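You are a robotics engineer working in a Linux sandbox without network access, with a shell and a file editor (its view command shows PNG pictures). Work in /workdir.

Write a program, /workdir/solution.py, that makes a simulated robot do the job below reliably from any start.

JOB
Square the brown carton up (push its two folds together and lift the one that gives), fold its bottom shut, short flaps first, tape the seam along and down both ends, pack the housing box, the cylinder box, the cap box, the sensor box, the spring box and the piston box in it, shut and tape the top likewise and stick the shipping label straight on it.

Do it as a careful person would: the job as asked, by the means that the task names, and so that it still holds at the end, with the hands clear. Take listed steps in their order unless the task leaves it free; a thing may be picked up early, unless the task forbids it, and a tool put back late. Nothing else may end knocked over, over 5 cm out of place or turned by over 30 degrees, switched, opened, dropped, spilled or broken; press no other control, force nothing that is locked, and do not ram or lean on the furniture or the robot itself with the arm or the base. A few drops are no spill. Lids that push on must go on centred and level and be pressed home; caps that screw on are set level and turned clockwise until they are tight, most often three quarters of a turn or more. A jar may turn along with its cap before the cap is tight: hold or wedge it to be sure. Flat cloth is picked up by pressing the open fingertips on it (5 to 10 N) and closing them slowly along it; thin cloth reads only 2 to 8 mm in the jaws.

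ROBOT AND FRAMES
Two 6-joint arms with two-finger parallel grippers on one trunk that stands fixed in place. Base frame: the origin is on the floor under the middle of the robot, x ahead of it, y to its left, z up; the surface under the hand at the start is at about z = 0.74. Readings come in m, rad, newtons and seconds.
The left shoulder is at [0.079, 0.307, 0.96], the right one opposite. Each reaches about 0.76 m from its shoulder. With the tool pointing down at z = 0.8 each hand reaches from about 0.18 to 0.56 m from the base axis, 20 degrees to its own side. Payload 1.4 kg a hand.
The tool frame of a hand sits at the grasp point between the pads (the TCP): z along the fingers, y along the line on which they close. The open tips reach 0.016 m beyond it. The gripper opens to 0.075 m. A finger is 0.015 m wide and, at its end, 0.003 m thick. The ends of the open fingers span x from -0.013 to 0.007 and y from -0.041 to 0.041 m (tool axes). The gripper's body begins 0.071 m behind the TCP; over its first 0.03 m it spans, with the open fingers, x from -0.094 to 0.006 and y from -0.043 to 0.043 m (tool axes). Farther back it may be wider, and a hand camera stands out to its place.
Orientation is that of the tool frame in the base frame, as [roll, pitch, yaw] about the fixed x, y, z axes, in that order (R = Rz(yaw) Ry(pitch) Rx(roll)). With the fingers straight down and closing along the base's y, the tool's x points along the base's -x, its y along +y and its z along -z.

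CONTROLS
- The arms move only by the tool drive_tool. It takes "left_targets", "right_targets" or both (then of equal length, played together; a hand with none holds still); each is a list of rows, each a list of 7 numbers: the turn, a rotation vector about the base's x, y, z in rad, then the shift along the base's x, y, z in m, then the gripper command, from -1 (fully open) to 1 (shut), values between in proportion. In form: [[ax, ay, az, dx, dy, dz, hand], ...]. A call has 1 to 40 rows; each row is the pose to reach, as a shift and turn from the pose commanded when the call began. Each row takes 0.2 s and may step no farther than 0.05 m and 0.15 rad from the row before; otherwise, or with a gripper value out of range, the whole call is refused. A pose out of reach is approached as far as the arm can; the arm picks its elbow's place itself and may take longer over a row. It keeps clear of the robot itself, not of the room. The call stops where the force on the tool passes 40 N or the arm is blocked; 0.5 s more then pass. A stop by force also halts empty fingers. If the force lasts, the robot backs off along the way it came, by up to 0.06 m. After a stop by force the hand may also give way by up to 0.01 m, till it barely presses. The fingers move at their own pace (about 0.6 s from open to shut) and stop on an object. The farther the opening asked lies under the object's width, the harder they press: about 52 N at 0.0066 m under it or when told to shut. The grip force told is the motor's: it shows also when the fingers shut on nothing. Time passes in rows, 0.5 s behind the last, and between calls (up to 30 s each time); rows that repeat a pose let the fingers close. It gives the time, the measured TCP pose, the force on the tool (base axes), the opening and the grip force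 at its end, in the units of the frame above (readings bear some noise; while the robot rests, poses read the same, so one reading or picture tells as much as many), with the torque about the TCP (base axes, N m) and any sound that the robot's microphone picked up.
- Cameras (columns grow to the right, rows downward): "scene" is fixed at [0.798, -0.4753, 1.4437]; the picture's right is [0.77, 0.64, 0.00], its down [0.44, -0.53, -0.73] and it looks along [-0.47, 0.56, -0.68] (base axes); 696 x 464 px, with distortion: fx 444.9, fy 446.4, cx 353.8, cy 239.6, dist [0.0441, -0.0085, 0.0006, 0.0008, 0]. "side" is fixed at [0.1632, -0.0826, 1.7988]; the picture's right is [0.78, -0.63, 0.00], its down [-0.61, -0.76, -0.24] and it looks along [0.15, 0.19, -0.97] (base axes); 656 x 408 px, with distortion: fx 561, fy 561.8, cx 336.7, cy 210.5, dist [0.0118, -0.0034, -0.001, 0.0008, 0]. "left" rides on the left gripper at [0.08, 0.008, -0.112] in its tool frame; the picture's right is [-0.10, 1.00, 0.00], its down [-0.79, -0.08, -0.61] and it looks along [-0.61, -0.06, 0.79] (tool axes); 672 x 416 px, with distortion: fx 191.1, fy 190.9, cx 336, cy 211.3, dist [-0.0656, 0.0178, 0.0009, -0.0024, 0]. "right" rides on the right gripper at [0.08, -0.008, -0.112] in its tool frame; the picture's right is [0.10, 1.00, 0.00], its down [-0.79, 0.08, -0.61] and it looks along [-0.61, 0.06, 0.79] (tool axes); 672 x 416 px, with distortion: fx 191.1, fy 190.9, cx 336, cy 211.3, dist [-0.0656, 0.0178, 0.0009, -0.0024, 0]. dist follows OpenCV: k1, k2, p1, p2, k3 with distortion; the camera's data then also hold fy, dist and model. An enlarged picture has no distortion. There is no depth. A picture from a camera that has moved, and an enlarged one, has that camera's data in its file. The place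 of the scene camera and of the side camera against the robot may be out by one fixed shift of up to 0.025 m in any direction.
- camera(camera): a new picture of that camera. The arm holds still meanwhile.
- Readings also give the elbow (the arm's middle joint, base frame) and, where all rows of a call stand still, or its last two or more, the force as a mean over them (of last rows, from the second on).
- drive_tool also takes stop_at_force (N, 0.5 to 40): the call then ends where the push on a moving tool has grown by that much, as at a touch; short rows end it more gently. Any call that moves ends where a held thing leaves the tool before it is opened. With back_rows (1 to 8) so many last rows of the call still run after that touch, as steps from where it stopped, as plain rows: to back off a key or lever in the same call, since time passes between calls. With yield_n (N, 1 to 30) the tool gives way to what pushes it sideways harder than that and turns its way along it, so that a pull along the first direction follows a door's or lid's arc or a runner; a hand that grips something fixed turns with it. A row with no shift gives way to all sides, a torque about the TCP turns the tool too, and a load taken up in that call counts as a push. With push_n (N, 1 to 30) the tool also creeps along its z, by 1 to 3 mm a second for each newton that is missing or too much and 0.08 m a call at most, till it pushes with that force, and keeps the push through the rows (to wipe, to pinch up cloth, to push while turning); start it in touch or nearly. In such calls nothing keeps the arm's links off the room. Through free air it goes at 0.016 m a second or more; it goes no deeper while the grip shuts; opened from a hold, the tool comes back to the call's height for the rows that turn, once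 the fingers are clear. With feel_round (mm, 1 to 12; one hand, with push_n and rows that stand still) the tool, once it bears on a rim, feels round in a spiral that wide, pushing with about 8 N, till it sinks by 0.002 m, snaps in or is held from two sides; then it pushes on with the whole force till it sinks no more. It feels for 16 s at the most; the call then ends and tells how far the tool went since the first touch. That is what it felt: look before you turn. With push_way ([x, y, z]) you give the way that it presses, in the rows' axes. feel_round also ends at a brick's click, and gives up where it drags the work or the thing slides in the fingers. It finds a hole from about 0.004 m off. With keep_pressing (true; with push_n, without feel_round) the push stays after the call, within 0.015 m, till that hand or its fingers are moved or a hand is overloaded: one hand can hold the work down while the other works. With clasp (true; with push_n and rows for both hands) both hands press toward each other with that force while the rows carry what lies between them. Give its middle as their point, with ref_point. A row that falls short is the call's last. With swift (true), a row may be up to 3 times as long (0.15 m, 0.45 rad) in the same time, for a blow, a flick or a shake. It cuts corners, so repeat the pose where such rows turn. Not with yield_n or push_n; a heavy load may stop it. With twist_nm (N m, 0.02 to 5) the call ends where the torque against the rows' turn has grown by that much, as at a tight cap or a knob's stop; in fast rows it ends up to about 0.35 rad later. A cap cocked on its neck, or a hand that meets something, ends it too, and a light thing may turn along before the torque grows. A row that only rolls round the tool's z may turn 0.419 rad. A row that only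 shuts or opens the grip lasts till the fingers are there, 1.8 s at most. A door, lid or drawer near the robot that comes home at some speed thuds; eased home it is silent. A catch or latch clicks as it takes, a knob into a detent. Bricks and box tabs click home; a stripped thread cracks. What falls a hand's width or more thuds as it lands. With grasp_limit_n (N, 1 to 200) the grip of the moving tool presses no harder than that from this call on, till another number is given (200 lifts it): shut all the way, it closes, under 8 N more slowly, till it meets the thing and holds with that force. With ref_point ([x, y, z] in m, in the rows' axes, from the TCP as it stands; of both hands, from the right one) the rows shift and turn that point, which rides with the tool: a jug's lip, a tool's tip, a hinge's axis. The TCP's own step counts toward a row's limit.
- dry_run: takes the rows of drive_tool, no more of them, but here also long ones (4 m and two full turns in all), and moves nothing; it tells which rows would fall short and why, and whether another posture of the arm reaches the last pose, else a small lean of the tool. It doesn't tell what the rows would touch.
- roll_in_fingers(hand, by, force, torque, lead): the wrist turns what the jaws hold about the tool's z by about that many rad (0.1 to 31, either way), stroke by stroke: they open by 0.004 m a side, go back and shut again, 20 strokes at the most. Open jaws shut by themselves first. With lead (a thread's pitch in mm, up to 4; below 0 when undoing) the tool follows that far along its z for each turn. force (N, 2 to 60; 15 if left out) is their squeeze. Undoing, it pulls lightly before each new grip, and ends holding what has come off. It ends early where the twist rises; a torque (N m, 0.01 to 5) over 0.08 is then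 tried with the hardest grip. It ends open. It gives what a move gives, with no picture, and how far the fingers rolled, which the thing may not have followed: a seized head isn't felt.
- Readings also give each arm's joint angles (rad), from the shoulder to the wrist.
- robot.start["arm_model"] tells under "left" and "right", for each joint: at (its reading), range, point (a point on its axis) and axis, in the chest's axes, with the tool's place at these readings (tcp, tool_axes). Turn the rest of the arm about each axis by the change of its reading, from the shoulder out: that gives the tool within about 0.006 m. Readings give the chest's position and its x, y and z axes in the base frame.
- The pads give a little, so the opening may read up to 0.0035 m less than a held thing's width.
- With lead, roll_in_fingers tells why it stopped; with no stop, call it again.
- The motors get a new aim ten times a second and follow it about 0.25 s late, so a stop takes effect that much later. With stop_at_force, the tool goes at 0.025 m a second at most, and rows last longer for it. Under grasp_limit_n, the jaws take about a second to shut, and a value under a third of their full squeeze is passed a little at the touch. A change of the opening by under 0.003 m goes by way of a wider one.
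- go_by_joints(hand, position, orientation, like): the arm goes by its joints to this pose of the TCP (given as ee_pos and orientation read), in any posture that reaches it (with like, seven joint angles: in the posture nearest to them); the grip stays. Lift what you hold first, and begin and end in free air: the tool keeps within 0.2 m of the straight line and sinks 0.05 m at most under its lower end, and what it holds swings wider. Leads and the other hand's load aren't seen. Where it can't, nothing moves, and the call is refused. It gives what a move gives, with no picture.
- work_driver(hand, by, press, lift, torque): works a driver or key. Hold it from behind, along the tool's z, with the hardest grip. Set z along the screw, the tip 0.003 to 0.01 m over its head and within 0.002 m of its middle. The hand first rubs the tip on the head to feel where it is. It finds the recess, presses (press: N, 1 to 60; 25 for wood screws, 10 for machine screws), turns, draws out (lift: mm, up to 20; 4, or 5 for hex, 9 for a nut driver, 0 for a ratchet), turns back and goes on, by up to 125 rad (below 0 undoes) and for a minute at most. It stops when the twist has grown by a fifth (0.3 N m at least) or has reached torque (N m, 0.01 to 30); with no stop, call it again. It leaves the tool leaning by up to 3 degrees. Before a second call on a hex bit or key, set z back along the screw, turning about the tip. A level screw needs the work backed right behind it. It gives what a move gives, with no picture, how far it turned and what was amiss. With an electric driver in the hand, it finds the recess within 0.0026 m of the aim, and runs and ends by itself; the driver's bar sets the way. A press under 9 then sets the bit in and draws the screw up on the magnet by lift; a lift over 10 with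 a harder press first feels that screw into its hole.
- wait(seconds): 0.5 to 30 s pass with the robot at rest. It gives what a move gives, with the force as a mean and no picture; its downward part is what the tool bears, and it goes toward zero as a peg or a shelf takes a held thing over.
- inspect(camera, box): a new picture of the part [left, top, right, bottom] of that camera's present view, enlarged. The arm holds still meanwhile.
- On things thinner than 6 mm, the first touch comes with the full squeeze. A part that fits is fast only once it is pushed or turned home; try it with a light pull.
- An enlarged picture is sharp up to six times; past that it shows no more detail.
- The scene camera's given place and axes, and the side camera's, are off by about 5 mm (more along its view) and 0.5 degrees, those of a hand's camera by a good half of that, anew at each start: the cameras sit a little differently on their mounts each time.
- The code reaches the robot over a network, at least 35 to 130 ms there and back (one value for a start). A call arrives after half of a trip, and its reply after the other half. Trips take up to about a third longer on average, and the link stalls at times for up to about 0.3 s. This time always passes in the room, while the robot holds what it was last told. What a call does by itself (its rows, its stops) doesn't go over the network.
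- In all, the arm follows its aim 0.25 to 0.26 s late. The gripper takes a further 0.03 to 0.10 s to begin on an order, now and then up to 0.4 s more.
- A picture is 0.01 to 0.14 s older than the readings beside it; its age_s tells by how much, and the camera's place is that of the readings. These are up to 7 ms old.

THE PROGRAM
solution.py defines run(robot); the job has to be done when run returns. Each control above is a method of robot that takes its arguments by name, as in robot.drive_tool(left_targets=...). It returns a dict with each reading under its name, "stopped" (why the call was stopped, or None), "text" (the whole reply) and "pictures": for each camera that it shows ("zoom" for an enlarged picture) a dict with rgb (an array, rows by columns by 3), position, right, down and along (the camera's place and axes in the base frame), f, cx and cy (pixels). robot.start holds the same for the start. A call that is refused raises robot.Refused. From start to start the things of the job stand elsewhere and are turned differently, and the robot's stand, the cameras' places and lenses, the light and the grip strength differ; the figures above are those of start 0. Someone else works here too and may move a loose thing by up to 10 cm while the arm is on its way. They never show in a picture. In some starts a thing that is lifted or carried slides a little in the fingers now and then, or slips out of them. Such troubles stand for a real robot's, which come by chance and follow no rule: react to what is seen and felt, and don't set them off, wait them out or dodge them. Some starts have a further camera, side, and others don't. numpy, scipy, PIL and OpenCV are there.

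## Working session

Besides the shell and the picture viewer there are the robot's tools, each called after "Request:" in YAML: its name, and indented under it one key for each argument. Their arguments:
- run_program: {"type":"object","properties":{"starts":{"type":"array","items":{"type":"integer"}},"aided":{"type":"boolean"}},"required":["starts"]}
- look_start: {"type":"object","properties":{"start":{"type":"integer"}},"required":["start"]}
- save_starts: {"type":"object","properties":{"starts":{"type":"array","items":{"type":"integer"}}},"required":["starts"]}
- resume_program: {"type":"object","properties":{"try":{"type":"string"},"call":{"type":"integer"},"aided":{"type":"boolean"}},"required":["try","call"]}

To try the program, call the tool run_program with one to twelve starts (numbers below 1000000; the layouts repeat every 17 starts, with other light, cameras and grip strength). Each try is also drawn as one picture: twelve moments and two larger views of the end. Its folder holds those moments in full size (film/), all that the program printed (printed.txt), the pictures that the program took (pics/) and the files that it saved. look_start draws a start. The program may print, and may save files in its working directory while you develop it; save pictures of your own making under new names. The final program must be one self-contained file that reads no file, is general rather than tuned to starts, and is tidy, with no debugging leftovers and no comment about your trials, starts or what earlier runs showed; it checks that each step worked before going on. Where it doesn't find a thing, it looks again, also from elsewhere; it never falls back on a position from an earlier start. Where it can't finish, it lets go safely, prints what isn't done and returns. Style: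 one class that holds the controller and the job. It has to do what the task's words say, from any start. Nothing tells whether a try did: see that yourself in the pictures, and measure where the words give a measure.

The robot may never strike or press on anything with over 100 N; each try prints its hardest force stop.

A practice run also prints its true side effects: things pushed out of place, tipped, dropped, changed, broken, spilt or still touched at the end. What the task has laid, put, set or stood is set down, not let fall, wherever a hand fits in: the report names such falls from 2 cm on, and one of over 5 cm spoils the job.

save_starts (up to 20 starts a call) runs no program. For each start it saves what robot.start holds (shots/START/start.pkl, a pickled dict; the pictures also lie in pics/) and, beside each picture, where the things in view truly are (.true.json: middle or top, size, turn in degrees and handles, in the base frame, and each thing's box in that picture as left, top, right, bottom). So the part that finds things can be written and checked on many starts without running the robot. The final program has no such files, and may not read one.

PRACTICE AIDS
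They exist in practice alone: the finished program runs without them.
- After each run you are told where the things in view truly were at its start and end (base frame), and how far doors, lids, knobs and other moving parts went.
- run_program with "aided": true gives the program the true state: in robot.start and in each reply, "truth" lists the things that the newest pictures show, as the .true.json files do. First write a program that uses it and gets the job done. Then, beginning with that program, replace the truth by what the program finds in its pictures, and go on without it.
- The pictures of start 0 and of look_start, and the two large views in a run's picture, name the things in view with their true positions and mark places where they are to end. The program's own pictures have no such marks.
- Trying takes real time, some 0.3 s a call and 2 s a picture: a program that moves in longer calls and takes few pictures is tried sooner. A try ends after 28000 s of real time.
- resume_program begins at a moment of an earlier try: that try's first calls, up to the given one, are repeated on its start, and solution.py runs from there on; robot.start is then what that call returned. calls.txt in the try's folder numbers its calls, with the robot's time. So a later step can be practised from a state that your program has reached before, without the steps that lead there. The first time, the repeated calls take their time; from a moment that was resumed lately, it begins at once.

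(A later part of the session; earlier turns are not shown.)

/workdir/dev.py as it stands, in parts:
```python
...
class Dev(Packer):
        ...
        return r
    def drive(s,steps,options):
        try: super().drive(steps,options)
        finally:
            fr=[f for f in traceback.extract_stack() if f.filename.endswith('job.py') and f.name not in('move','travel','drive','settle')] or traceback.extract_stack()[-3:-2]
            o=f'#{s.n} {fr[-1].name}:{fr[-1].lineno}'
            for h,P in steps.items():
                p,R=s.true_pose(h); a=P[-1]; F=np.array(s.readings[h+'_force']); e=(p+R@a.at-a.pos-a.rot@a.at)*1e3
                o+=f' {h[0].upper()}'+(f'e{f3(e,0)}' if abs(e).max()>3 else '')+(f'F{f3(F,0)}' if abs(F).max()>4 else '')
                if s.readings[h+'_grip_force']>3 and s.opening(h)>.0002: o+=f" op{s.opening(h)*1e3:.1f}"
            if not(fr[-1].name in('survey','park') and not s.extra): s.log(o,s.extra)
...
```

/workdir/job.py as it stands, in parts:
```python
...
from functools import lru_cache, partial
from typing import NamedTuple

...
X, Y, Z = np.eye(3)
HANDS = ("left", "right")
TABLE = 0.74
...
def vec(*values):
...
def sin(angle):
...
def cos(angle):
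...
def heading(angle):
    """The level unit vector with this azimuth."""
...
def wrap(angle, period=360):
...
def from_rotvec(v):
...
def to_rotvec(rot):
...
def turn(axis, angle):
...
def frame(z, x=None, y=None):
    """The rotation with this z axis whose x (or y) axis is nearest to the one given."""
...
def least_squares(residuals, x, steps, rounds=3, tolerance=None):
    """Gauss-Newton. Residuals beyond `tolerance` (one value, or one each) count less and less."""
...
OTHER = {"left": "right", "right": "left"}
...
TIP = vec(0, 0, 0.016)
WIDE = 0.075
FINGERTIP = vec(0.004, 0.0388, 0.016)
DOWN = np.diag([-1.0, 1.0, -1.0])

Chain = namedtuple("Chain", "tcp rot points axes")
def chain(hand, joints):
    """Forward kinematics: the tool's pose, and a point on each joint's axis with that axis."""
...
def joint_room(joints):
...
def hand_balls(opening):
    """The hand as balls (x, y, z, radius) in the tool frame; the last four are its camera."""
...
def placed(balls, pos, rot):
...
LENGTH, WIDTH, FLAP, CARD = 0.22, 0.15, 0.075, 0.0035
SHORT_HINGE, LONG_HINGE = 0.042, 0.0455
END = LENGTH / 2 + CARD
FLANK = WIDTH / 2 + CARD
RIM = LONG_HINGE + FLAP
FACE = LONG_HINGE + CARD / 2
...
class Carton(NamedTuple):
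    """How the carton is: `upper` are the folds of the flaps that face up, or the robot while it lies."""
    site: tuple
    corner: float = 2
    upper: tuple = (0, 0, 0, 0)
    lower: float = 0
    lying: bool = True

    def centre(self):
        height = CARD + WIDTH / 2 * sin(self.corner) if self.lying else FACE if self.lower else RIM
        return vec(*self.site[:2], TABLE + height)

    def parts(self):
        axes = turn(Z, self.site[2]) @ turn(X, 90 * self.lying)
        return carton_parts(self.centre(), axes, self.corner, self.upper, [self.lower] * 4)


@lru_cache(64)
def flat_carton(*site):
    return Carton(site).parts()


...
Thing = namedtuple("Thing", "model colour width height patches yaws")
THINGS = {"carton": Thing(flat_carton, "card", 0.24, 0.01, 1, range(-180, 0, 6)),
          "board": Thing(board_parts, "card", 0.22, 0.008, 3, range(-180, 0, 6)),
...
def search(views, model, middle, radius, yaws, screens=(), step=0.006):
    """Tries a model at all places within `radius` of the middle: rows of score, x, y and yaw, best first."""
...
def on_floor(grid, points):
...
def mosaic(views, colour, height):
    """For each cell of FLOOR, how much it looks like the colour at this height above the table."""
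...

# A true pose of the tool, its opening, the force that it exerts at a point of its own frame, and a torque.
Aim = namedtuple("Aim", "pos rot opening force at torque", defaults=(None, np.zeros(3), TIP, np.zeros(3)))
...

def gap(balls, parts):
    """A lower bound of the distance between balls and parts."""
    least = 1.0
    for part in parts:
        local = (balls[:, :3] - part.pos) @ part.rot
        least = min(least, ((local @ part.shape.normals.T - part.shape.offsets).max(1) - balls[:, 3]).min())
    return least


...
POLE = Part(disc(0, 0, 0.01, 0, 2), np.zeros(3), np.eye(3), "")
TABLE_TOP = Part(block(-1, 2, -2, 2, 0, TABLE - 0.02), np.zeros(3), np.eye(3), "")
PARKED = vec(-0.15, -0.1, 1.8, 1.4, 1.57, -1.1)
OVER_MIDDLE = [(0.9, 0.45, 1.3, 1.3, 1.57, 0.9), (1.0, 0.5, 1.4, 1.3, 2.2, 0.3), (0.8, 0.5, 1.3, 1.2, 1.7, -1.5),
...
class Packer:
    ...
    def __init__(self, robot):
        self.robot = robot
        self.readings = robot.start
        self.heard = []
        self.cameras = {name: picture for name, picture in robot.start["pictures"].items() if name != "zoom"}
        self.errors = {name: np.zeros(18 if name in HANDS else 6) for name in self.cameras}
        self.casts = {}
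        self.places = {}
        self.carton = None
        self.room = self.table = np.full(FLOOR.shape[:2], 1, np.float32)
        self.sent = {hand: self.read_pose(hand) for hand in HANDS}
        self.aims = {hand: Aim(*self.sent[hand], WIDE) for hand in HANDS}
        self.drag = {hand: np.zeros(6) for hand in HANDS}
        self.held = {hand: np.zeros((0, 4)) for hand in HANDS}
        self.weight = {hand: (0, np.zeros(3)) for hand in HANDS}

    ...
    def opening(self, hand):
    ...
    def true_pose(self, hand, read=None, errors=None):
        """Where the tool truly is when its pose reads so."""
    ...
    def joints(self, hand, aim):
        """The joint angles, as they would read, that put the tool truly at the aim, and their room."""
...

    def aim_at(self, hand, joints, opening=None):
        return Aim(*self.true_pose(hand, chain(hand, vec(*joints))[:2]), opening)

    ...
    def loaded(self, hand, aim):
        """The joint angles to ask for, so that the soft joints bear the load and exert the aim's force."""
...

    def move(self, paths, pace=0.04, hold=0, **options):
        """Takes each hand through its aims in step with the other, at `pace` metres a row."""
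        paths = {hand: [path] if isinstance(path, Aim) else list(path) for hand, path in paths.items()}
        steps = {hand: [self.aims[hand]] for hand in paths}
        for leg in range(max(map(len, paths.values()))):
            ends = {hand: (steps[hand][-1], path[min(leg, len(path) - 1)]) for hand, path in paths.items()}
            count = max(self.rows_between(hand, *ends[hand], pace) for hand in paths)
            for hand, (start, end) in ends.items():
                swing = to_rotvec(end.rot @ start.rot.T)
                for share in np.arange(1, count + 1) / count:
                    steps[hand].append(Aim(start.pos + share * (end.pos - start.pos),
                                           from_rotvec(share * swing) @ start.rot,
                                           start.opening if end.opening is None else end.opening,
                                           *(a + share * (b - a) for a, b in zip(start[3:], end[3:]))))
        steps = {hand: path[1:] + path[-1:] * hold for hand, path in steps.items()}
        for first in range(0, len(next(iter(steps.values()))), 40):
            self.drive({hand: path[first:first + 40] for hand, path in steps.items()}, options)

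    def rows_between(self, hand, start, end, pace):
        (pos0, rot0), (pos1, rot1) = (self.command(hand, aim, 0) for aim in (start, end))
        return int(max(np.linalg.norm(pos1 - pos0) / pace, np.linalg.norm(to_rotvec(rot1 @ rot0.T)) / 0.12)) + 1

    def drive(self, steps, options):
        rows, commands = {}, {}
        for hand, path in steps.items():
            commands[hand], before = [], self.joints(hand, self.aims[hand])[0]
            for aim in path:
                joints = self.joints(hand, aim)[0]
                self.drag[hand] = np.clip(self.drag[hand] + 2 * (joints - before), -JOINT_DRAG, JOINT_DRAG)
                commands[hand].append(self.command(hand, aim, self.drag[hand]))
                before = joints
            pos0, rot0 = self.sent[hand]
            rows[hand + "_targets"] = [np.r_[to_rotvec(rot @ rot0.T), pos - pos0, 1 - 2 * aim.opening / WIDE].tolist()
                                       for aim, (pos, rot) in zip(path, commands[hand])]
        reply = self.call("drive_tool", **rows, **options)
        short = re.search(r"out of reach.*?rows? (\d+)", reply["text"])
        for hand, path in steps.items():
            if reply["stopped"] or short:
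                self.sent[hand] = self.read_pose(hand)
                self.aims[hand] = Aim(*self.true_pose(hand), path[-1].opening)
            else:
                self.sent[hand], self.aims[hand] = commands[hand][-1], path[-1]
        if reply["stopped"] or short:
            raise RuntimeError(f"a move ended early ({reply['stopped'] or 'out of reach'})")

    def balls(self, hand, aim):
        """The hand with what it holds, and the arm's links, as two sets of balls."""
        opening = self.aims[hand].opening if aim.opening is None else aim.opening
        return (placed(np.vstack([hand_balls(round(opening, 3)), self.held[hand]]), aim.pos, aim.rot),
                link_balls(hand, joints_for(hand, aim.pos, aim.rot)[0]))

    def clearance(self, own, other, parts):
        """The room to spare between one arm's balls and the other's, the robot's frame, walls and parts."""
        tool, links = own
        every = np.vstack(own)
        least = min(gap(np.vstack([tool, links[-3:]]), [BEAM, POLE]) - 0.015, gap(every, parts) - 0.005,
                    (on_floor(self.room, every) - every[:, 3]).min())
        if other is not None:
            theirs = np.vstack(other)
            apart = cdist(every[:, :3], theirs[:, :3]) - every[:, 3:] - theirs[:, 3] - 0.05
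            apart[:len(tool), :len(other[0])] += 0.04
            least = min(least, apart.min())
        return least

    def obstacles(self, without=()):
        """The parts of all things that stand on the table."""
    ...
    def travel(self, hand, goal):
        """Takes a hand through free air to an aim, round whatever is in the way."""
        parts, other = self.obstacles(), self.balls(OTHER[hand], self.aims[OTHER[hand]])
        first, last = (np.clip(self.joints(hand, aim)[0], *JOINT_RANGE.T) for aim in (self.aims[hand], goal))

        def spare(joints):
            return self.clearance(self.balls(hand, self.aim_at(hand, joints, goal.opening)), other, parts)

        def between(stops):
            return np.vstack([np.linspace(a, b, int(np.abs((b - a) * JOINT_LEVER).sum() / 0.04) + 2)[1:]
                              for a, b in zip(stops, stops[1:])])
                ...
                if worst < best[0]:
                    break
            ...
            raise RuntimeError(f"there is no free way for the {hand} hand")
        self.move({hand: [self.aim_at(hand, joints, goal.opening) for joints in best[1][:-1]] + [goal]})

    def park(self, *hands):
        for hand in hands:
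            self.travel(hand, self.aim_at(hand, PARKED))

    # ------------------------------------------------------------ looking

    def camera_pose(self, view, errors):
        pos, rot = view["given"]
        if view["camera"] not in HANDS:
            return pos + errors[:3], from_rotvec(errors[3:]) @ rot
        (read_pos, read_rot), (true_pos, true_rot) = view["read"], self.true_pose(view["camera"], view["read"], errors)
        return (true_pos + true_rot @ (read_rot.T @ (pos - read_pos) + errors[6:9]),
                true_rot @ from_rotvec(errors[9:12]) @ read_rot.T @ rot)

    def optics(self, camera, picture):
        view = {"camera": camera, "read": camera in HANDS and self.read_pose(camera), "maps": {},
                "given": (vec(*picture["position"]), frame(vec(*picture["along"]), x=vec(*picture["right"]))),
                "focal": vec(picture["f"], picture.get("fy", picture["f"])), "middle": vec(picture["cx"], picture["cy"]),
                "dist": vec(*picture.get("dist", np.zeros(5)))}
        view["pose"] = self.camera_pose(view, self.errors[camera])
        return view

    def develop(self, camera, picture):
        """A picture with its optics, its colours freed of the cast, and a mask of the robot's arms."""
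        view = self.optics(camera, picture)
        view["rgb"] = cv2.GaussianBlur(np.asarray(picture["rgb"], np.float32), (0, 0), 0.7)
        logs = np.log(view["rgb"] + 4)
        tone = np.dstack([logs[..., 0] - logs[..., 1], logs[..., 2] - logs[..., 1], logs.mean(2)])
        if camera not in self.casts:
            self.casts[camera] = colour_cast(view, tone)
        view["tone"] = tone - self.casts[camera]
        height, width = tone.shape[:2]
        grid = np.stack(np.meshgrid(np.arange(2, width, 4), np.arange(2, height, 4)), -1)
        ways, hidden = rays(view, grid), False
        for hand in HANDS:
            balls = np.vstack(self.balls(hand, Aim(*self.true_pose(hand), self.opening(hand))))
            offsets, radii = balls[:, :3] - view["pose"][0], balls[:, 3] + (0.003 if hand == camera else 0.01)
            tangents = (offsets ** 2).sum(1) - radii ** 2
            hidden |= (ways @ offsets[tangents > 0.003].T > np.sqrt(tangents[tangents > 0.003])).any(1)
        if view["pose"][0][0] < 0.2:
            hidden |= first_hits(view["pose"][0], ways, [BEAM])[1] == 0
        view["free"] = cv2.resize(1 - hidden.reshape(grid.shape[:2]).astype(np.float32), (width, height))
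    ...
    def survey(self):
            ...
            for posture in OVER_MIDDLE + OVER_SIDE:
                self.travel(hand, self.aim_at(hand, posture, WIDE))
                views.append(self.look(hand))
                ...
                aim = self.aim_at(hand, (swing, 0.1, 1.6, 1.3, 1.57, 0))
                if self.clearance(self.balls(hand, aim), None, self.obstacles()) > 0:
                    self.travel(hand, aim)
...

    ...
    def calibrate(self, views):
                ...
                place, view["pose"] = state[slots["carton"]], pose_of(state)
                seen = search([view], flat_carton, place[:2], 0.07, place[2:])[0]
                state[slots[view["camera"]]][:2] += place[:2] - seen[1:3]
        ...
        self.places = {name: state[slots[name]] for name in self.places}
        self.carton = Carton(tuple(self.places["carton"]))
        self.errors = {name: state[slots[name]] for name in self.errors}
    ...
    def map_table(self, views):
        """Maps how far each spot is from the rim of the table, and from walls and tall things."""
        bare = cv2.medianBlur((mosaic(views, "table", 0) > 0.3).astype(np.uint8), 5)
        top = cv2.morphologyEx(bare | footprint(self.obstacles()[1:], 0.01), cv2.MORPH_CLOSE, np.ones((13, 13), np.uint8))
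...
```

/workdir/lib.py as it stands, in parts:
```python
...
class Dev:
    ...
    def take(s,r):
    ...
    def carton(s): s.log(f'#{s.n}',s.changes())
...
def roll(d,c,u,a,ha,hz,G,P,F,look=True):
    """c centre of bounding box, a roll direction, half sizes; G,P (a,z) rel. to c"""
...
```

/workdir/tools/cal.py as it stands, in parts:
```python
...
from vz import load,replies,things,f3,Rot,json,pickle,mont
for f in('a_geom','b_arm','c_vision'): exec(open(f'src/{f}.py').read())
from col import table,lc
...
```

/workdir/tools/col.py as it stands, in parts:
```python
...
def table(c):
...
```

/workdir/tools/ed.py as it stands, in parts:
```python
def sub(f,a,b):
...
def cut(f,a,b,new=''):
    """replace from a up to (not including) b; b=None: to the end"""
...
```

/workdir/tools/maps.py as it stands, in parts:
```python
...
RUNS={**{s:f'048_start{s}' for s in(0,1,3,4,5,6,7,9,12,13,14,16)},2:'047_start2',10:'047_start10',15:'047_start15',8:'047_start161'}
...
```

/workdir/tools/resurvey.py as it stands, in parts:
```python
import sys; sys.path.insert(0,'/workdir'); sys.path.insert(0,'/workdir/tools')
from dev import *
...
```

View /workdir/v/a.png

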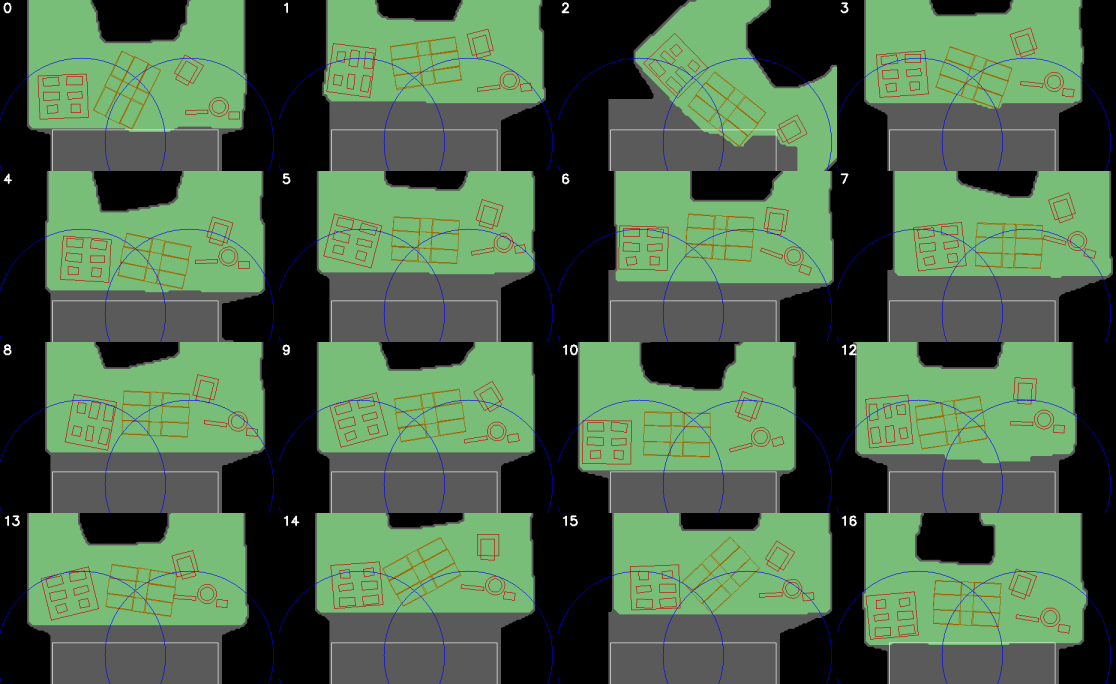

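```bash
cd /workdir && python - <<'E'
import sys; sys.path.insert(0,'/workdir/tools')
from ed import *
sub('g_survey','(mosaic(views, "table", 0) > 0.3)','(mosaic(views, "table", 0) > 0.5)')
cut('d_aims','# A true pose of the tool','def gap(','''# What a hand carries: its balls, its weight and its centre of gravity, in the tool frame.
Load = namedtuple("Load", "balls weight centre")
NO_LOAD = Load(np.zeros((0, 4)), 0, ZERO)

# A true pose of the tool, its opening, the force that it exerts at a point of its own frame, and a torque.
Aim = namedtuple("Aim", "pos rot opening force at torque load", defaults=(0, ZERO, TIP, ZERO, NO_LOAD))

# Aims that the hands reach together, at `pace` metres a row, and keep for `hold` rows;
# `grips` is the width of what they must then have between their fingers.
Step = namedtuple("Step", "left right pace hold grips", defaults=(None, None, 0.03, 0, None))

# A function that gives steps in the frame of a site, and its arguments' least, best and greatest values.
Recipe = namedtuple("Recipe", "steps choices")


def touching(point, rot, opening=0, force=ZERO, at=TIP, torque=ZERO, load=NO_LOAD):
    """The aim that brings the tool's point `at` to the given point."""
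    return Aim(point - rot @ at, rot, opening, force, at, torque, load)


def shifted(aim, by, **changes):
    """The aim moved aside, exerting no force."""
    return aim._replace(**{"pos": aim.pos + by, "force": ZERO, "torque": ZERO, **changes})


def aims_of(step):
    return {hand: aim for hand, aim in zip(HANDS, step) if aim}


def at_site(site, steps):
    """Steps given in the frame of a site on the table (x, y, yaw), in the base frame."""
    origin, rot = vec(*site[:2], 0), turn(Z, site[2])
    return [step._replace(**{hand: aim._replace(pos=origin + rot @ aim.pos, rot=rot @ aim.rot,
                                                force=rot @ aim.force, torque=rot @ aim.torque)
                             for hand, aim in aims_of(step).items()}) for step in steps]


def seen_from(site, other):
    """One site in the frame of another."""
    return vec(*(turn(Z, -site[2])[:2, :2] @ np.subtract(other, site)[:2]), wrap(other[2] - site[2]))


''')
sub('a_geom','HANDS = (','ZERO = np.zeros(3)\nHANDS = (')
sub('b_arm','WIDE = 0.075','CORNER = vec(0.007, 0, 0.016)\nWIDE = 0.075')
sub('b_arm','DOWN = np.diag([-1.0, 1.0, -1.0])\n','')
sub('c_vision','''        height = CARD + WIDTH / 2 * sin(self.corner) if self.lying else FACE if self.lower else RIM
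        return vec(*self.site[:2], TABLE + height)
''','''        if self.lying:
            slant = cos(self.corner) * heading(self.site[2]) + sin(self.corner) * Z
            return vec(*self.site[:2], TABLE + CARD) + WIDTH / 2 * slant
        return vec(*self.site[:2], TABLE + (FACE if self.lower else RIM))
''')
sub('c_vision','''def flat_carton(*site):
    return Carton(site).parts()
''','''def flat_parts(x, y, yaw):
    return flat_carton(x, y, yaw).parts()
''')
sub('c_vision','''@lru_cache(64)
def flat_parts''','''def flat_carton(x, y, yaw):
    """The flat carton with its middle at x, y. A carton's site is the middle of what it rests on."""
    return Carton(vec(x, y, yaw) - WIDTH / 2 * heading(yaw))


@lru_cache(64)
def flat_parts''')
sub('c_vision','    site: tuple','    site: np.ndarray')
sub('c_vision','Thing(flat_carton,','Thing(flat_parts,')
sub('g_survey','search([view], flat_carton','search([view], flat_parts')
sub('g_survey','Carton(tuple(self.places["carton"]))','flat_carton(*self.places["carton"])')
sub('g_survey','self.aim_at(hand, posture, WIDE)','self.aim_at(hand, posture)')
cut('f_core','        self.held = {','\n    # ---')
sub('f_core','''    def aim_at(self, hand, joints, opening=None):
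        return Aim(*self.true_pose(hand, chain(hand, vec(*joints))[:2]), opening)''','''    def aim_at(self, hand, joints):
        return Aim(*self.true_pose(hand, chain(hand, vec(*joints))[:2]), self.aims[hand].opening,
                   load=self.aims[hand].load)''')
cut('f_core','    def move(self','    def rows_between','''    def move(self, *steps):
        """Takes the hands through the steps, in as few calls as may be."""
        paths = {hand: [self.aims[hand]] for step in steps for hand in aims_of(step)}
        for index, step in enumerate(steps):
            ends = {hand: (path[-1], getattr(step, hand) or path[-1]) for hand, path in paths.items()}
            count = max(self.rows_between(hand, *ends[hand], step.pace) for hand in paths)
            for hand, (start, end) in ends.items():
                paths[hand] += [blend(start, end, row / count) for row in range(1, count + 1)] + [end] * step.hold
            if step.grips or index == len(steps) - 1:
                for first in range(1, len(paths[hand]), 40):
                    self.drive({hand: path[first:first + 40] for hand, path in paths.items()})
                paths = {hand: path[-1:] for hand, path in paths.items()}
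            for hand in aims_of(step) if step.grips else ():
                if not max(step.grips - 0.006, 0.0004) < self.opening(hand) < step.grips + 0.005:
                    raise RuntimeError(f"the {hand} hand does not hold what it should")

''')
sub('f_core','def drive(self, steps, options)','def drive(self, steps)')
sub('f_core','**rows, **options)','**rows)')
sub('f_core','Aim(*self.true_pose(hand), path[-1].opening)','Aim(*self.true_pose(hand), self.aims[hand].opening, load=self.aims[hand].load)')
sub('f_core','''        opening = self.aims[hand].opening if aim.opening is None else aim.opening
        return (placed(np.vstack([hand_balls(round(opening, 3)), self.held[hand]]), aim.pos, aim.rot),''','''        return (placed(np.vstack([hand_balls(round(aim.opening, 3)), aim.load.balls]), aim.pos, aim.rot),''')
sub('f_core','self.balls(hand, self.aim_at(hand, joints, goal.opening))','self.balls(hand, on_the_way(joints))')
sub('f_core','''        def spare(joints):''','''        def on_the_way(joints):
            return self.aim_at(hand, joints)._replace(opening=goal.opening)

        def spare(joints):''')
sub('f_core','self.move({hand: [self.aim_at(hand, joints, goal.opening) for joints in best[1][:-1]] + [goal]})','self.move(*(Step(**{hand: aim}, pace=0.04) for aim in [*map(on_the_way, best[1][:-1]), goal]))')
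sub('f_core','''        for hand in hands:
            self.travel(hand, self.aim_at(hand, PARKED))
''','''        for hand in hands:
            if np.abs(self.joints(hand, self.aims[hand])[0] - PARKED).max() > 0.02:
                self.travel(hand, self.aim_at(hand, PARKED))

    # ------------------------------------------------------------ planning

    def margins(self, steps, parts):
        """For each aim of the steps, the room to spare in the joints and round the arm, in metres."""
        margins, balls = [], {}
        for step in steps:
            balls.update({hand: self.balls(hand, aim) for hand, aim in aims_of(step).items()})
            for hand, aim in aims_of(step).items():
                room = min(self.joints(hand, aim)[1] - 0.1, joint_room(self.loaded(hand, aim)))
                margins += [0.1 * room, self.clearance(balls[hand], balls.get(OTHER[hand]), parts)]
        return margins

    def footing(self, carton, parts):
        """The room to spare round a carton, and between its foot and the rim of the table."""
        corners = np.vstack([part.shape.starts[:8] @ part.rot.T + part.pos for part in carton.parts()])
        hull = cv2.convexHull(corners[:, :2].astype(np.float32))[:, 0]
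        rim = np.vstack(np.linspace(hull, np.roll(hull, 1, 0), 10))
        balls = np.column_stack([rim, np.full(len(rim), TABLE), np.full(len(rim), 0.005)])
        return [min(gap(balls + (0, 0, part.shape.starts[:, 2].mean() + part.pos[2] - TABLE, 0), [part])
                    for part in parts if part is not TABLE_TOP),
                on_floor(self.room, rim).min() - 0.02,
                on_floor(self.table, 0.75 * rim + 0.25 * carton.centre()[:2]).min()]

    def plan(self, recipes, site, without=("carton",), cartons=(), roam=False):
        """Chooses the recipes' arguments, and with `roam` a site for the cartons, so that most room is left.

        Returns the least margin, the site and each recipe's steps in the site's frame.
        """
        parts = self.obstacles(without)
        range_of_sites = [(value - span, value, value + span) for value, span in zip(site, (0.3, 0.4, 90))]
        low, best, high = np.transpose(sum((list(recipe.choices) for recipe in recipes), range_of_sites * roam))

        def unpack(shares):
            values = iter(low + (shares - 1) * (high - low))
            place = vec(*islice(values, 3)) if roam else site
            return place, [recipe.steps(*islice(values, len(recipe.choices))) for recipe in recipes]

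        def all_margins(shares):
            place, plans = unpack(shares)
            return np.concatenate([self.margins(at_site(place, steps), parts) for steps in plans]
                                  + [self.footing(carton._replace(site=place), parts) * 3 for carton in cartons])

        def costs(shares):
            lack = np.maximum(EASE - all_margins(shares), 0) / EASE
            return np.r_[lack * (1 + np.minimum(lack, 3)), 0.7 * (shares - liked)]

        liked = 1 + np.clip((best - low) / (high - low), 0.02, 0.98)
        shares = optimize.least_squares(costs, liked, bounds=(1, 2), diff_step=0.002, x_scale=0.03,
                                        ftol=0.003, max_nfev=25).x
        return all_margins(shares).min(), *unpack(shares)
''')
sub('a_geom','from typing','from itertools import islice\nfrom typing')
sub('d_aims','def aims_of(','''def blend(start, end, share):
    pos, force, at, torque = (getattr(start, name) * (1 - share) + getattr(end, name) * share
                              for name in ("pos", "force", "at", "torque"))
    rot = from_rotvec(share * to_rotvec(end.rot @ start.rot.T)) @ start.rot
    return Aim(pos, rot, end.opening, force, at, torque, end.load)


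def aims_of(''')
sub('d_aims','PARKED =','EASE = 0.012\nPARKED =')
sub('dev.py','def drive(s,steps,options)','def drive(s,steps)'); sub('dev.py','super().drive(steps,options)','super().drive(steps)')
E
cat > src/e_moves.py <<'E'
# ---------------------------------------------------------------- recipes
# In the frame of the carton's site x runs along the carton to the right and y away from the robot.

def leaning(along, away, x):
    """A tool that points down, then by one angle along x and by another away from the robot."""
    return turn(X, away) @ frame(sin(along) * X - cos(along) * Z, x=x)


def carrying(take, give, shift):
    """Takes hold as one recipe says, goes to another site and lets go as another says, backwards."""
    def steps(*choice):
        first, last = take.steps(*choice), give.steps(*choice)
        way = []
        for share in np.linspace(0, 1, 2 + int(abs(shift[2]) / 12))[1:]:
            aims = {hand: blend(aim, getattr(last[-1], hand), share) for hand, aim in aims_of(first[-1]).items()}
            way += at_site(share * shift, [Step(**aims, pace=0.01, hold=2 * int(share))])
        return first + way + at_site(shift, [later._replace(**aims_of(step), grips=None)
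                                             for step, later in zip(last[-2::-1], last[::-1])])

    return Recipe(steps, take.choices)


def pressing():
    """Both hands press on the flat carton, so that it slides along with them."""
    def steps(aside, left, right, *leans):
        def both(height, force, **how):
            return Step(*(touching(vec(along, aside, TABLE + height), leaning(*lean, -Y), 0, -force * Z, CORNER)
                          for along, lean in ((left, leans[:2]), (right, leans[2:]))), **how)

        return [both(0.1, 0), both(0.025, 0), both(0.007, 6, pace=0.005, hold=1)]

    return Recipe(steps, [(-0.05, 0, 0.05), (-0.08, -0.05, -0.02), (0.16, 0.2, 0.23),
                          (-10, 15, 35), (0, 10, 40), (-35, -15, 10), (0, 10, 40)])


def squaring():
    """The shut fingertips push the folds together; the right one lifts its fold over to the crease's stop."""
    def steps(aside, spare, lean_left, lean_right):
        def left(back=0.0, up=0.0, force=ZERO):
            return touching(vec(-END - back, aside, TABLE + 0.0015 + up), leaning(32, lean_left, -Y), 0, force, CORNER)

        def right(angle, radius=0.15, force=0):
            return touching(vec(0.111 + radius * cos(angle), aside, TABLE + 0.004 + radius * sin(angle)),
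                            leaning(-32, lean_right, -Y), 0, -force * X, CORNER)

        beside = right(0, 0.152 + spare)
        return [Step(left(spare, 0.1), shifted(beside, 0.1 * Z)), Step(left(spare, 0.02), shifted(beside, 0.02 * Z)),
                Step(left(spare, 0, -2 * Z), beside, 0.005), Step(left(0, 0, 2 * X - 4 * Z), right(0, force=2), 0.005),
                *(Step(left(0, 0, force * X - 6 * Z), right(angle, force=force), 0.008)
                  for angle, force in ((0, 14), (15, 13), (30, 8), (45, 5.5), (60, 4), (80, 3), (105, 2))),
                Step(left(0.01, 0.05), right(108, 0.147)), Step(left(0.12, 0.2)),
                *(Step(None, right(angle, radius), 0.008, hold) for angle, radius, hold in
                  ((125, 0.145, 0), (140, 0.145, 0), (155, 0.145, 4), (140, 0.154, 0), (120, 0.16, 0),
                   (100, 0.166, 0), (75, 0.174, 0), (65, 0.21, 0)))]

    return Recipe(steps, [(-0.035, -0.005, 0.03), (0.008, 0.015, 0.016), (-5, 0, 35), (-5, 0, 35)])


def rolling(depth, height, near, above, skew=0.0):
    """Clasps the ends off centre and lifts, so that the carton tips a quarter turn away from the robot.

    `depth` and `height` are the carton's half sizes; the clasp is `near` and `above` from its middle.
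    """
    def steps(along_left, along_right, lean_left, lean_right):
        def both(point, spare, **how):
            aims = []
            for side, along, lean in ((-1, along_left, lean_left), (1, along_right, lean_right)):
                rot = leaning(-side * along, lean, -Y - 0.42 * side * X)
                aims.append(touching(point + side * (END + 0.002 + spare) * X + side * skew * lift(point), rot, 0,
                                     ZERO if spare else vec(-4.5 * side, 0, 0.45), CORNER))
            return Step(*aims, **how)

        def lift(point):
            return Z if point[1] == start[1] else Y

        start, end = vec(0, -near, TABLE + height + above), vec(0, above, TABLE + depth + near)
        apex = vec(0, above, TABLE + np.hypot(depth + near, height + above) + 0.012)
        return [both(start + 0.11 * Z, 0.04), both(start, 0.025), both(start, 0, pace=0.005, hold=2),
                both(apex, 0, pace=0.005, hold=4), both(end, 0, pace=0.005, hold=3),
                both(end, 0.025, pace=0.01), both(end + 0.06 * Z, 0.05)]

    return Recipe(steps, [(28, 36, 45), (28, 36, 45), (0, 25, 55), (0, 25, 55)])


ROLL_UP = rolling(RIM, FLANK, 0.035, -0.003, 0.004)


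def pinching(corner):
    """Both hands pinch the upright short flaps of the tube."""
    def steps(*leans):
        def both(height, opening, **how):
            return Step(*(Aim(vec(side * (END - CARD / 2), 0, TABLE + RIM + SHORT_HINGE + FLAP + height),
                              turn(Z, corner - 90) @ leaning(0, lean, -Y), opening)
                          for side, lean in zip((-1, 1), leans)), **how)

        return [both(0.035, 0.04), both(-0.013, 0.04, pace=0.015), both(-0.013, 0, hold=4, grips=CARD),
                both(-0.009, 0)]

    return Recipe(steps, [(0, 15, 45), (0, 15, 45)])


def on_short_flap(side, centre, angle, lean, force=0, aside=0.0):
    """The open fingertips on the outside of a short flap that is folded by this angle."""
    inward, radius = -side * X, np.interp(angle, (30, 110, 150), (0.062, 0.04, 0.05))
    normal = sin(angle) * Z - cos(angle) * inward
    point = (vec(side * (END - CARD / 2), aside, centre + SHORT_HINGE)
             + radius * (sin(angle) * inward + cos(angle) * Z) + CARD / 2 * normal)
    rot = leaning(-side * np.interp(angle, (110, 150, 175), (35, 22, 4)), lean, -inward)
    return touching(point, rot, 0.05, -force * normal, CORNER)


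def tucking_bottom():
    """Bends both short flaps so far into the tube that they spring back level."""
    def steps(*leans):
        def both(angle, force=0, up=0.0, **how):
            aims = (on_short_flap(side, TABLE + RIM, angle, lean, force) for side, lean in zip((-1, 1), leans))
            return Step(*(aim._replace(pos=aim.pos + up * Z) for aim in aims), **how)

        return [both(-25, up=0.04), both(-20), *(both(angle, 4, pace=0.008) for angle in range(10, 170, 20)),
                both(170, 4, pace=0.008, hold=8), *(both(angle, pace=0.015) for angle in (150, 120, 80)),
                both(40, up=0.05)]

    return Recipe(steps, [(-5, 3, 9), (-5, 3, 9)])


E
cat > tools/pl.py <<'E'
import sys; sys.path.insert(0,'/workdir/tools')
from maps import *
from multiprocessing import Pool
def get(s):
    d=load(RUNS[s]); d.carton=flat_carton(*d.places['carton']); return d
def spy(r,o):
    def f(*a): o[:]=a; return r.steps(*a)
    return Recipe(f,r.choices)
def P(d,rs,site,**k):
    os_=[[] for r in rs]; t=time.time(); m,s,pl=d.plan([spy(r,o) for r,o in zip(rs,os_)],site,**k); parts=d.obstacles(k.get('without',('carton',))); w=[]
    for i,st in enumerate(pl):
        lab=[f'{i}.{j}{h[0]}{x}' for j,q in enumerate(st) for h in aims_of(q) for x in 'jc']; w+=zip(d.margins(at_site(s,st),parts),lab)
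    for c in k.get('cartons',()): w+=zip(d.footing(c._replace(site=s),parts),('things','room','edge'))
    return s,f"{m*1e3:.0f} {min(w)[1]} ({s[0]:.2f},{s[1]:.2f},{s[2]:.0f}) "+'|'.join(' '.join(f'{x*(1e3 if c[2]<1 and c[0]>-1 else 1):.0f}' for x,c in zip(o,r.choices)) for o,r in zip(os_,rs))+f' {time.time()-t:.0f}s'
def allof(f):
    S=[int(a) for a in sys.argv[1:]] or [s for s in sorted(RUNS) if s!=2]
    for s,o in zip(S,Pool(2).imap(f,S)): print(s,o,flush=True)
E
cat > /tmp/t1.py <<'E'
import sys; sys.path.insert(0,'/workdir/tools')
from pl import *
def one(s):
    d=get(s); R=[squaring(),ROLL_UP,pinching(90)]
    o=P(d,R,d.carton.site)[1]
    if int(o.split()[0])<3: o+='\n   -> '+P(d,R,d.carton.site,roam=True,cartons=[d.carton])[1]
    return o
allof(one)
E
time python /tmp/t1.py
```

```text
0 -110 1.2lj (0.28,0.08,-26) 8 8 5 35|45 30 15 46|0 23 4s
   -> -23 1.1lc (0.35,0.25,-61) -12 13 21 25|44 36 44 31|15 45 9s
1 -5 0.2rc (0.49,0.01,-82) -23 8 1 33|36 36 25 25|23 24 7s
   -> 5 0.2lc (0.46,0.05,-75) 5 10 24 16|36 36 25 25|21 30 8s
3 9 0.12lj (0.44,0.06,-109) -34 15 25 14|36 36 25 25|18 31 7s
4 3 0.2rc (0.37,-0.03,-102) -28 10 7 13|36 36 25 23|18 15 5s
5 10 0.10lc (0.47,0.01,-93) -11 13 13 5|36 36 25 25|20 23 4s
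6 0 0.2rc (0.49,-0.07,-93) 15 9 10 35|36 36 25 25|30 19 5s
   -> 10 0.12lj (0.55,-0.01,-90) 29 12 22 22|36 36 25 25|32 32 5s
7 10 0.2lc (0.44,-0.13,-92) -22 12 4 24|36 36 25 25|32 15 4s
8 -6 0.2lc (0.46,-0.04,-93) -34 8 15 10|36 36 25 25|21 20 5s
   -> -3 0.2rc (0.41,-0.05,-85) -10 12 14 17|36 36 25 25|19 16 5s
9 -2 0.2rc (0.43,-0.01,-81) -23 12 -0 25|36 36 25 25|18 19 5s
   -> 3 0.2lc (0.41,0.01,-90) -5 15 16 10|36 36 25 25|15 17 9s
10 9 0.2lc (0.34,0.17,-91) -8 14 16 0|36 36 25 25|15 32 4s
12 2 0.2lc (0.39,0.19,-81) -14 8 12 11|36 36 25 25|15 38 7s
   -> 12 2.0rj (0.39,0.15,-73) -9 15 6 8|36 36 26 25|15 31 12s
13 -12 0.3rc (0.43,0.04,-98) 5 13 13 -4|36 36 25 25|15 22 4s
   -> -13 0.2rc (0.43,0.06,-97) -5 15 10 -0|36 36 25 25|14 22 4s
14 9 0.0rj (0.49,0.02,-61) -35 8 22 35|36 34 25 41|29 32 8s
15 -75 0.0rj (0.46,-0.10,-47) -35 8 0 35|36 28 25 55|8 32 5s
   -> -15 things (0.45,0.08,-69) -17 8 33 20|36 34 25 29|14 29 8s
16 7 0.2rc (0.35,0.10,-93) -13 14 5 30|36 36 25 25|15 23 10s
real	1m13.695s
user	2m23.457s
sys	0m0.087s
```

```bash
cd /workdir && python - <<'E'
import sys; sys.path.insert(0,'/workdir/tools')
from ed import *
cut('d_aims','def gap(','BEAM =','''def planes(parts):
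    """The parts' faces in the base frame: their normals, their offsets and where each part's begin."""
    normals = [part.shape.normals @ part.rot.T for part in parts]
    return (np.vstack(normals), np.concatenate([part.shape.offsets + n @ part.pos for part, n in zip(parts, normals)]),
            np.cumsum([0] + [len(n) for n in normals[:-1]]))


def gap(balls, solids):
    """A lower bound of the distance between balls and the solids with these planes."""
    normals, offsets, starts = solids
    return (np.maximum.reduceat(balls[:, :3] @ normals.T - offsets, starts, axis=1) - balls[:, 3:]).min()


''')
sub('d_aims','TABLE_TOP =','STAND = planes([BEAM, POLE])\nTABLE_TOP =')
sub('f_core','def clearance(self, own, other, parts)','def clearance(self, own, other, solids)')
sub('f_core',"the robot's frame, walls and parts.","the stand, walls and solids.")
sub('f_core','[BEAM, POLE]) - 0.015, gap(every, parts) - 0.005,','STAND) - 0.015, gap(every, solids),')
sub('f_core','parts, other = self.obstacles(), self','solids, other = planes(self.obstacles()), self')
sub('f_core','on_the_way(joints)), other, parts)','on_the_way(joints)), other, solids)')
sub('g_survey','None, self.obstacles())','None, planes(self.obstacles()))')
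sub('f_core','def margins(self, steps, parts)','def margins(self, steps, solids)')
sub('f_core','balls.get(OTHER[hand]), parts)','balls.get(OTHER[hand]), solids)')
cut('f_core','    def footing(','\n    # ------------------------------------------------------------ looking','''    def footing(self, rim, site, solids):
        """The room to spare round a carton's rim at a site, and between its foot and the table's edge."""
        balls = placed(rim, vec(*site[:2], 0), turn(Z, site[2]))
        return [gap(balls, solids), on_floor(self.room, balls).min() - 0.02,
                on_floor(self.table, 0.75 * balls[:, :2] + 0.25 * site[:2]).min()]

    def plan(self, recipes, site, without=("carton",), roaming=None):
        """Chooses the recipes' arguments, and a site for a `roaming` carton, so that most room is left."""
        solids, rim = planes(self.obstacles(without)), roaming and rim_balls(roaming)
        sites = [(0.15, site[0], 0.65), (-0.4, site[1], 0.4), (-160, site[2], 30)] if roaming else []
        low, best, high = np.transpose(sum((list(recipe.choices) for recipe in recipes), sites))
        liked = 1 + np.clip((best - low) / (high - low), 0.02, 0.98)

        @lru_cache(None)
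        def judge(index, place, choice):
            steps = recipes[index].steps(*choice)
            return steps, self.margins(at_site(place, steps), solids)

        def outcome(shares):
            values = iter(low + (shares - 1) * (high - low))
            place = vec(*islice(values, 3)) if roaming else site
            judged = [judge(index, tuple(place), tuple(islice(values, len(recipe.choices))))
                      for index, recipe in enumerate(recipes)]
            margins = sum((margins for _, margins in judged), self.footing(rim, place, solids) * 4 if roaming else [])
            lack = np.maximum(1 - np.array(margins) / EASE, 0)
            return Plan(min(margins), place, [steps for steps, _ in judged],
                        np.r_[lack * (1 + np.minimum(lack, 3)), 0.7 * (shares - liked)])

        def cost(shares):
            return np.linalg.norm(outcome(shares).costs)

        chance, starts = np.random.default_rng(0), [liked]
        for _ in range(6000 if roaming else 12):
            shares = np.clip(liked + chance.normal(0.1, 0.15, len(liked)), 1.02, 1.98)
            shares[:len(sites)] = chance.uniform(1, 2, len(sites))
            if len(starts) < 120 and (not roaming or min(self.footing(rim, (low + (shares - 1) * (high - low)), solids)) > 0):
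                starts.append(shares)
        ends = []
        for shares in sorted(starts, key=cost)[:5 if roaming else 2]:
            ends.append(optimize.least_squares(lambda x: outcome(x).costs, shares, bounds=(1, 2), diff_step=0.002,
                                               x_scale=0.03, ftol=0.003, max_nfev=25).x)
            if cost(ends[-1]) < 1:
                break
        return outcome(min(ends, key=cost))
''')
sub('d_aims','''def touching(''','''def rim_balls(carton):
    """Balls round the carton's outline, up to its height, in the frame of its site."""
    corners = np.vstack([part.shape.starts @ part.rot.T + part.pos for part in carton._replace(site=ZERO).parts()])
    hull = cv2.approxPolyDP(cv2.convexHull(corners[:, :2].astype(np.float32)), 0.002, True)[:, 0]
    return np.array([(*point, z, 0.005) for point in np.vstack(np.linspace(hull, np.roll(hull, 1, 0), 12))
                     for z in np.arange(TABLE + 0.003, min(corners[:, 2].max(), TABLE + 0.04), 0.03)])


def touching(''')
sub('d_aims','''Recipe = namedtuple("Recipe", "steps choices")
''','''Recipe = namedtuple("Recipe", "steps choices")
Plan = namedtuple("Plan", "margin site steps costs")
''')
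sub('tools/pl.py',"m,s,pl=d.plan","m,s,pl,co=d.plan"); sub('tools/pl.py',"parts=d.obstacles(k.get('without',('carton',)))","parts=planes(d.obstacles(k.get('without',('carton',))))")
sub('tools/pl.py',"    for c in k.get('cartons',()): w+=zip(d.footing(c._replace(site=s),parts)","    if k.get('roaming'): w+=zip(d.footing(rim_balls(k['roaming']),s,parts)")
sub('tools/pl.py','{m*1e3:.0f} ','{m*1e3:.0f} c{np.linalg.norm(co):.1f} ')
E
sed -i 's/roam=True,cartons=\[d.carton\]/roaming=d.carton/' /tmp/t1.py; time python /tmp/t1.py 0 1 8 9 13 15
```

```text
0 -110 c140.6 1.2lj (0.28,0.08,-26) 9 8 5 34|45 31 15 47|2 24 3s
   -> 11 c0.6 2.0rj (0.35,0.09,-99) -3 14 17 14|37 36 30 17|15 28 7s
1 -0 c2.5 0.2rc (0.49,0.01,-82) -24 8 3 33|38 38 25 29|23 26 4s
   -> 12 c0.1 2.0lj (0.41,-0.00,-91) -0 15 4 0|36 36 25 26|18 16 7s
8 -1 c3.3 0.2lc (0.46,-0.04,-93) -35 8 15 7|36 36 25 25|21 20 5s
   -> 12 c0.2 0.2rc (0.36,-0.07,-97) -11 15 0 7|36 36 25 25|17 15 7s
9 3 c1.3 0.2rc (0.43,-0.01,-81) -18 14 0 26|36 36 25 25|19 19 3s
13 -1 c3.7 0.2rc (0.43,0.04,-98) 14 12 14 13|36 36 26 25|15 20 3s
   -> 6 c1.5 things (0.36,0.02,-100) -1 15 2 20|36 36 25 25|15 15 17s
15 -75 c82.8 0.0rj (0.46,-0.10,-47) -35 8 -0 35|36 28 25 55|11 28 3s
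   -> 11 c0.6 0.2rc (0.50,-0.09,-90) -19 13 6 25|36 36 25 25|34 23 13s
real	0m36.831s
user	1m9.803s
sys	0m0.139s
```

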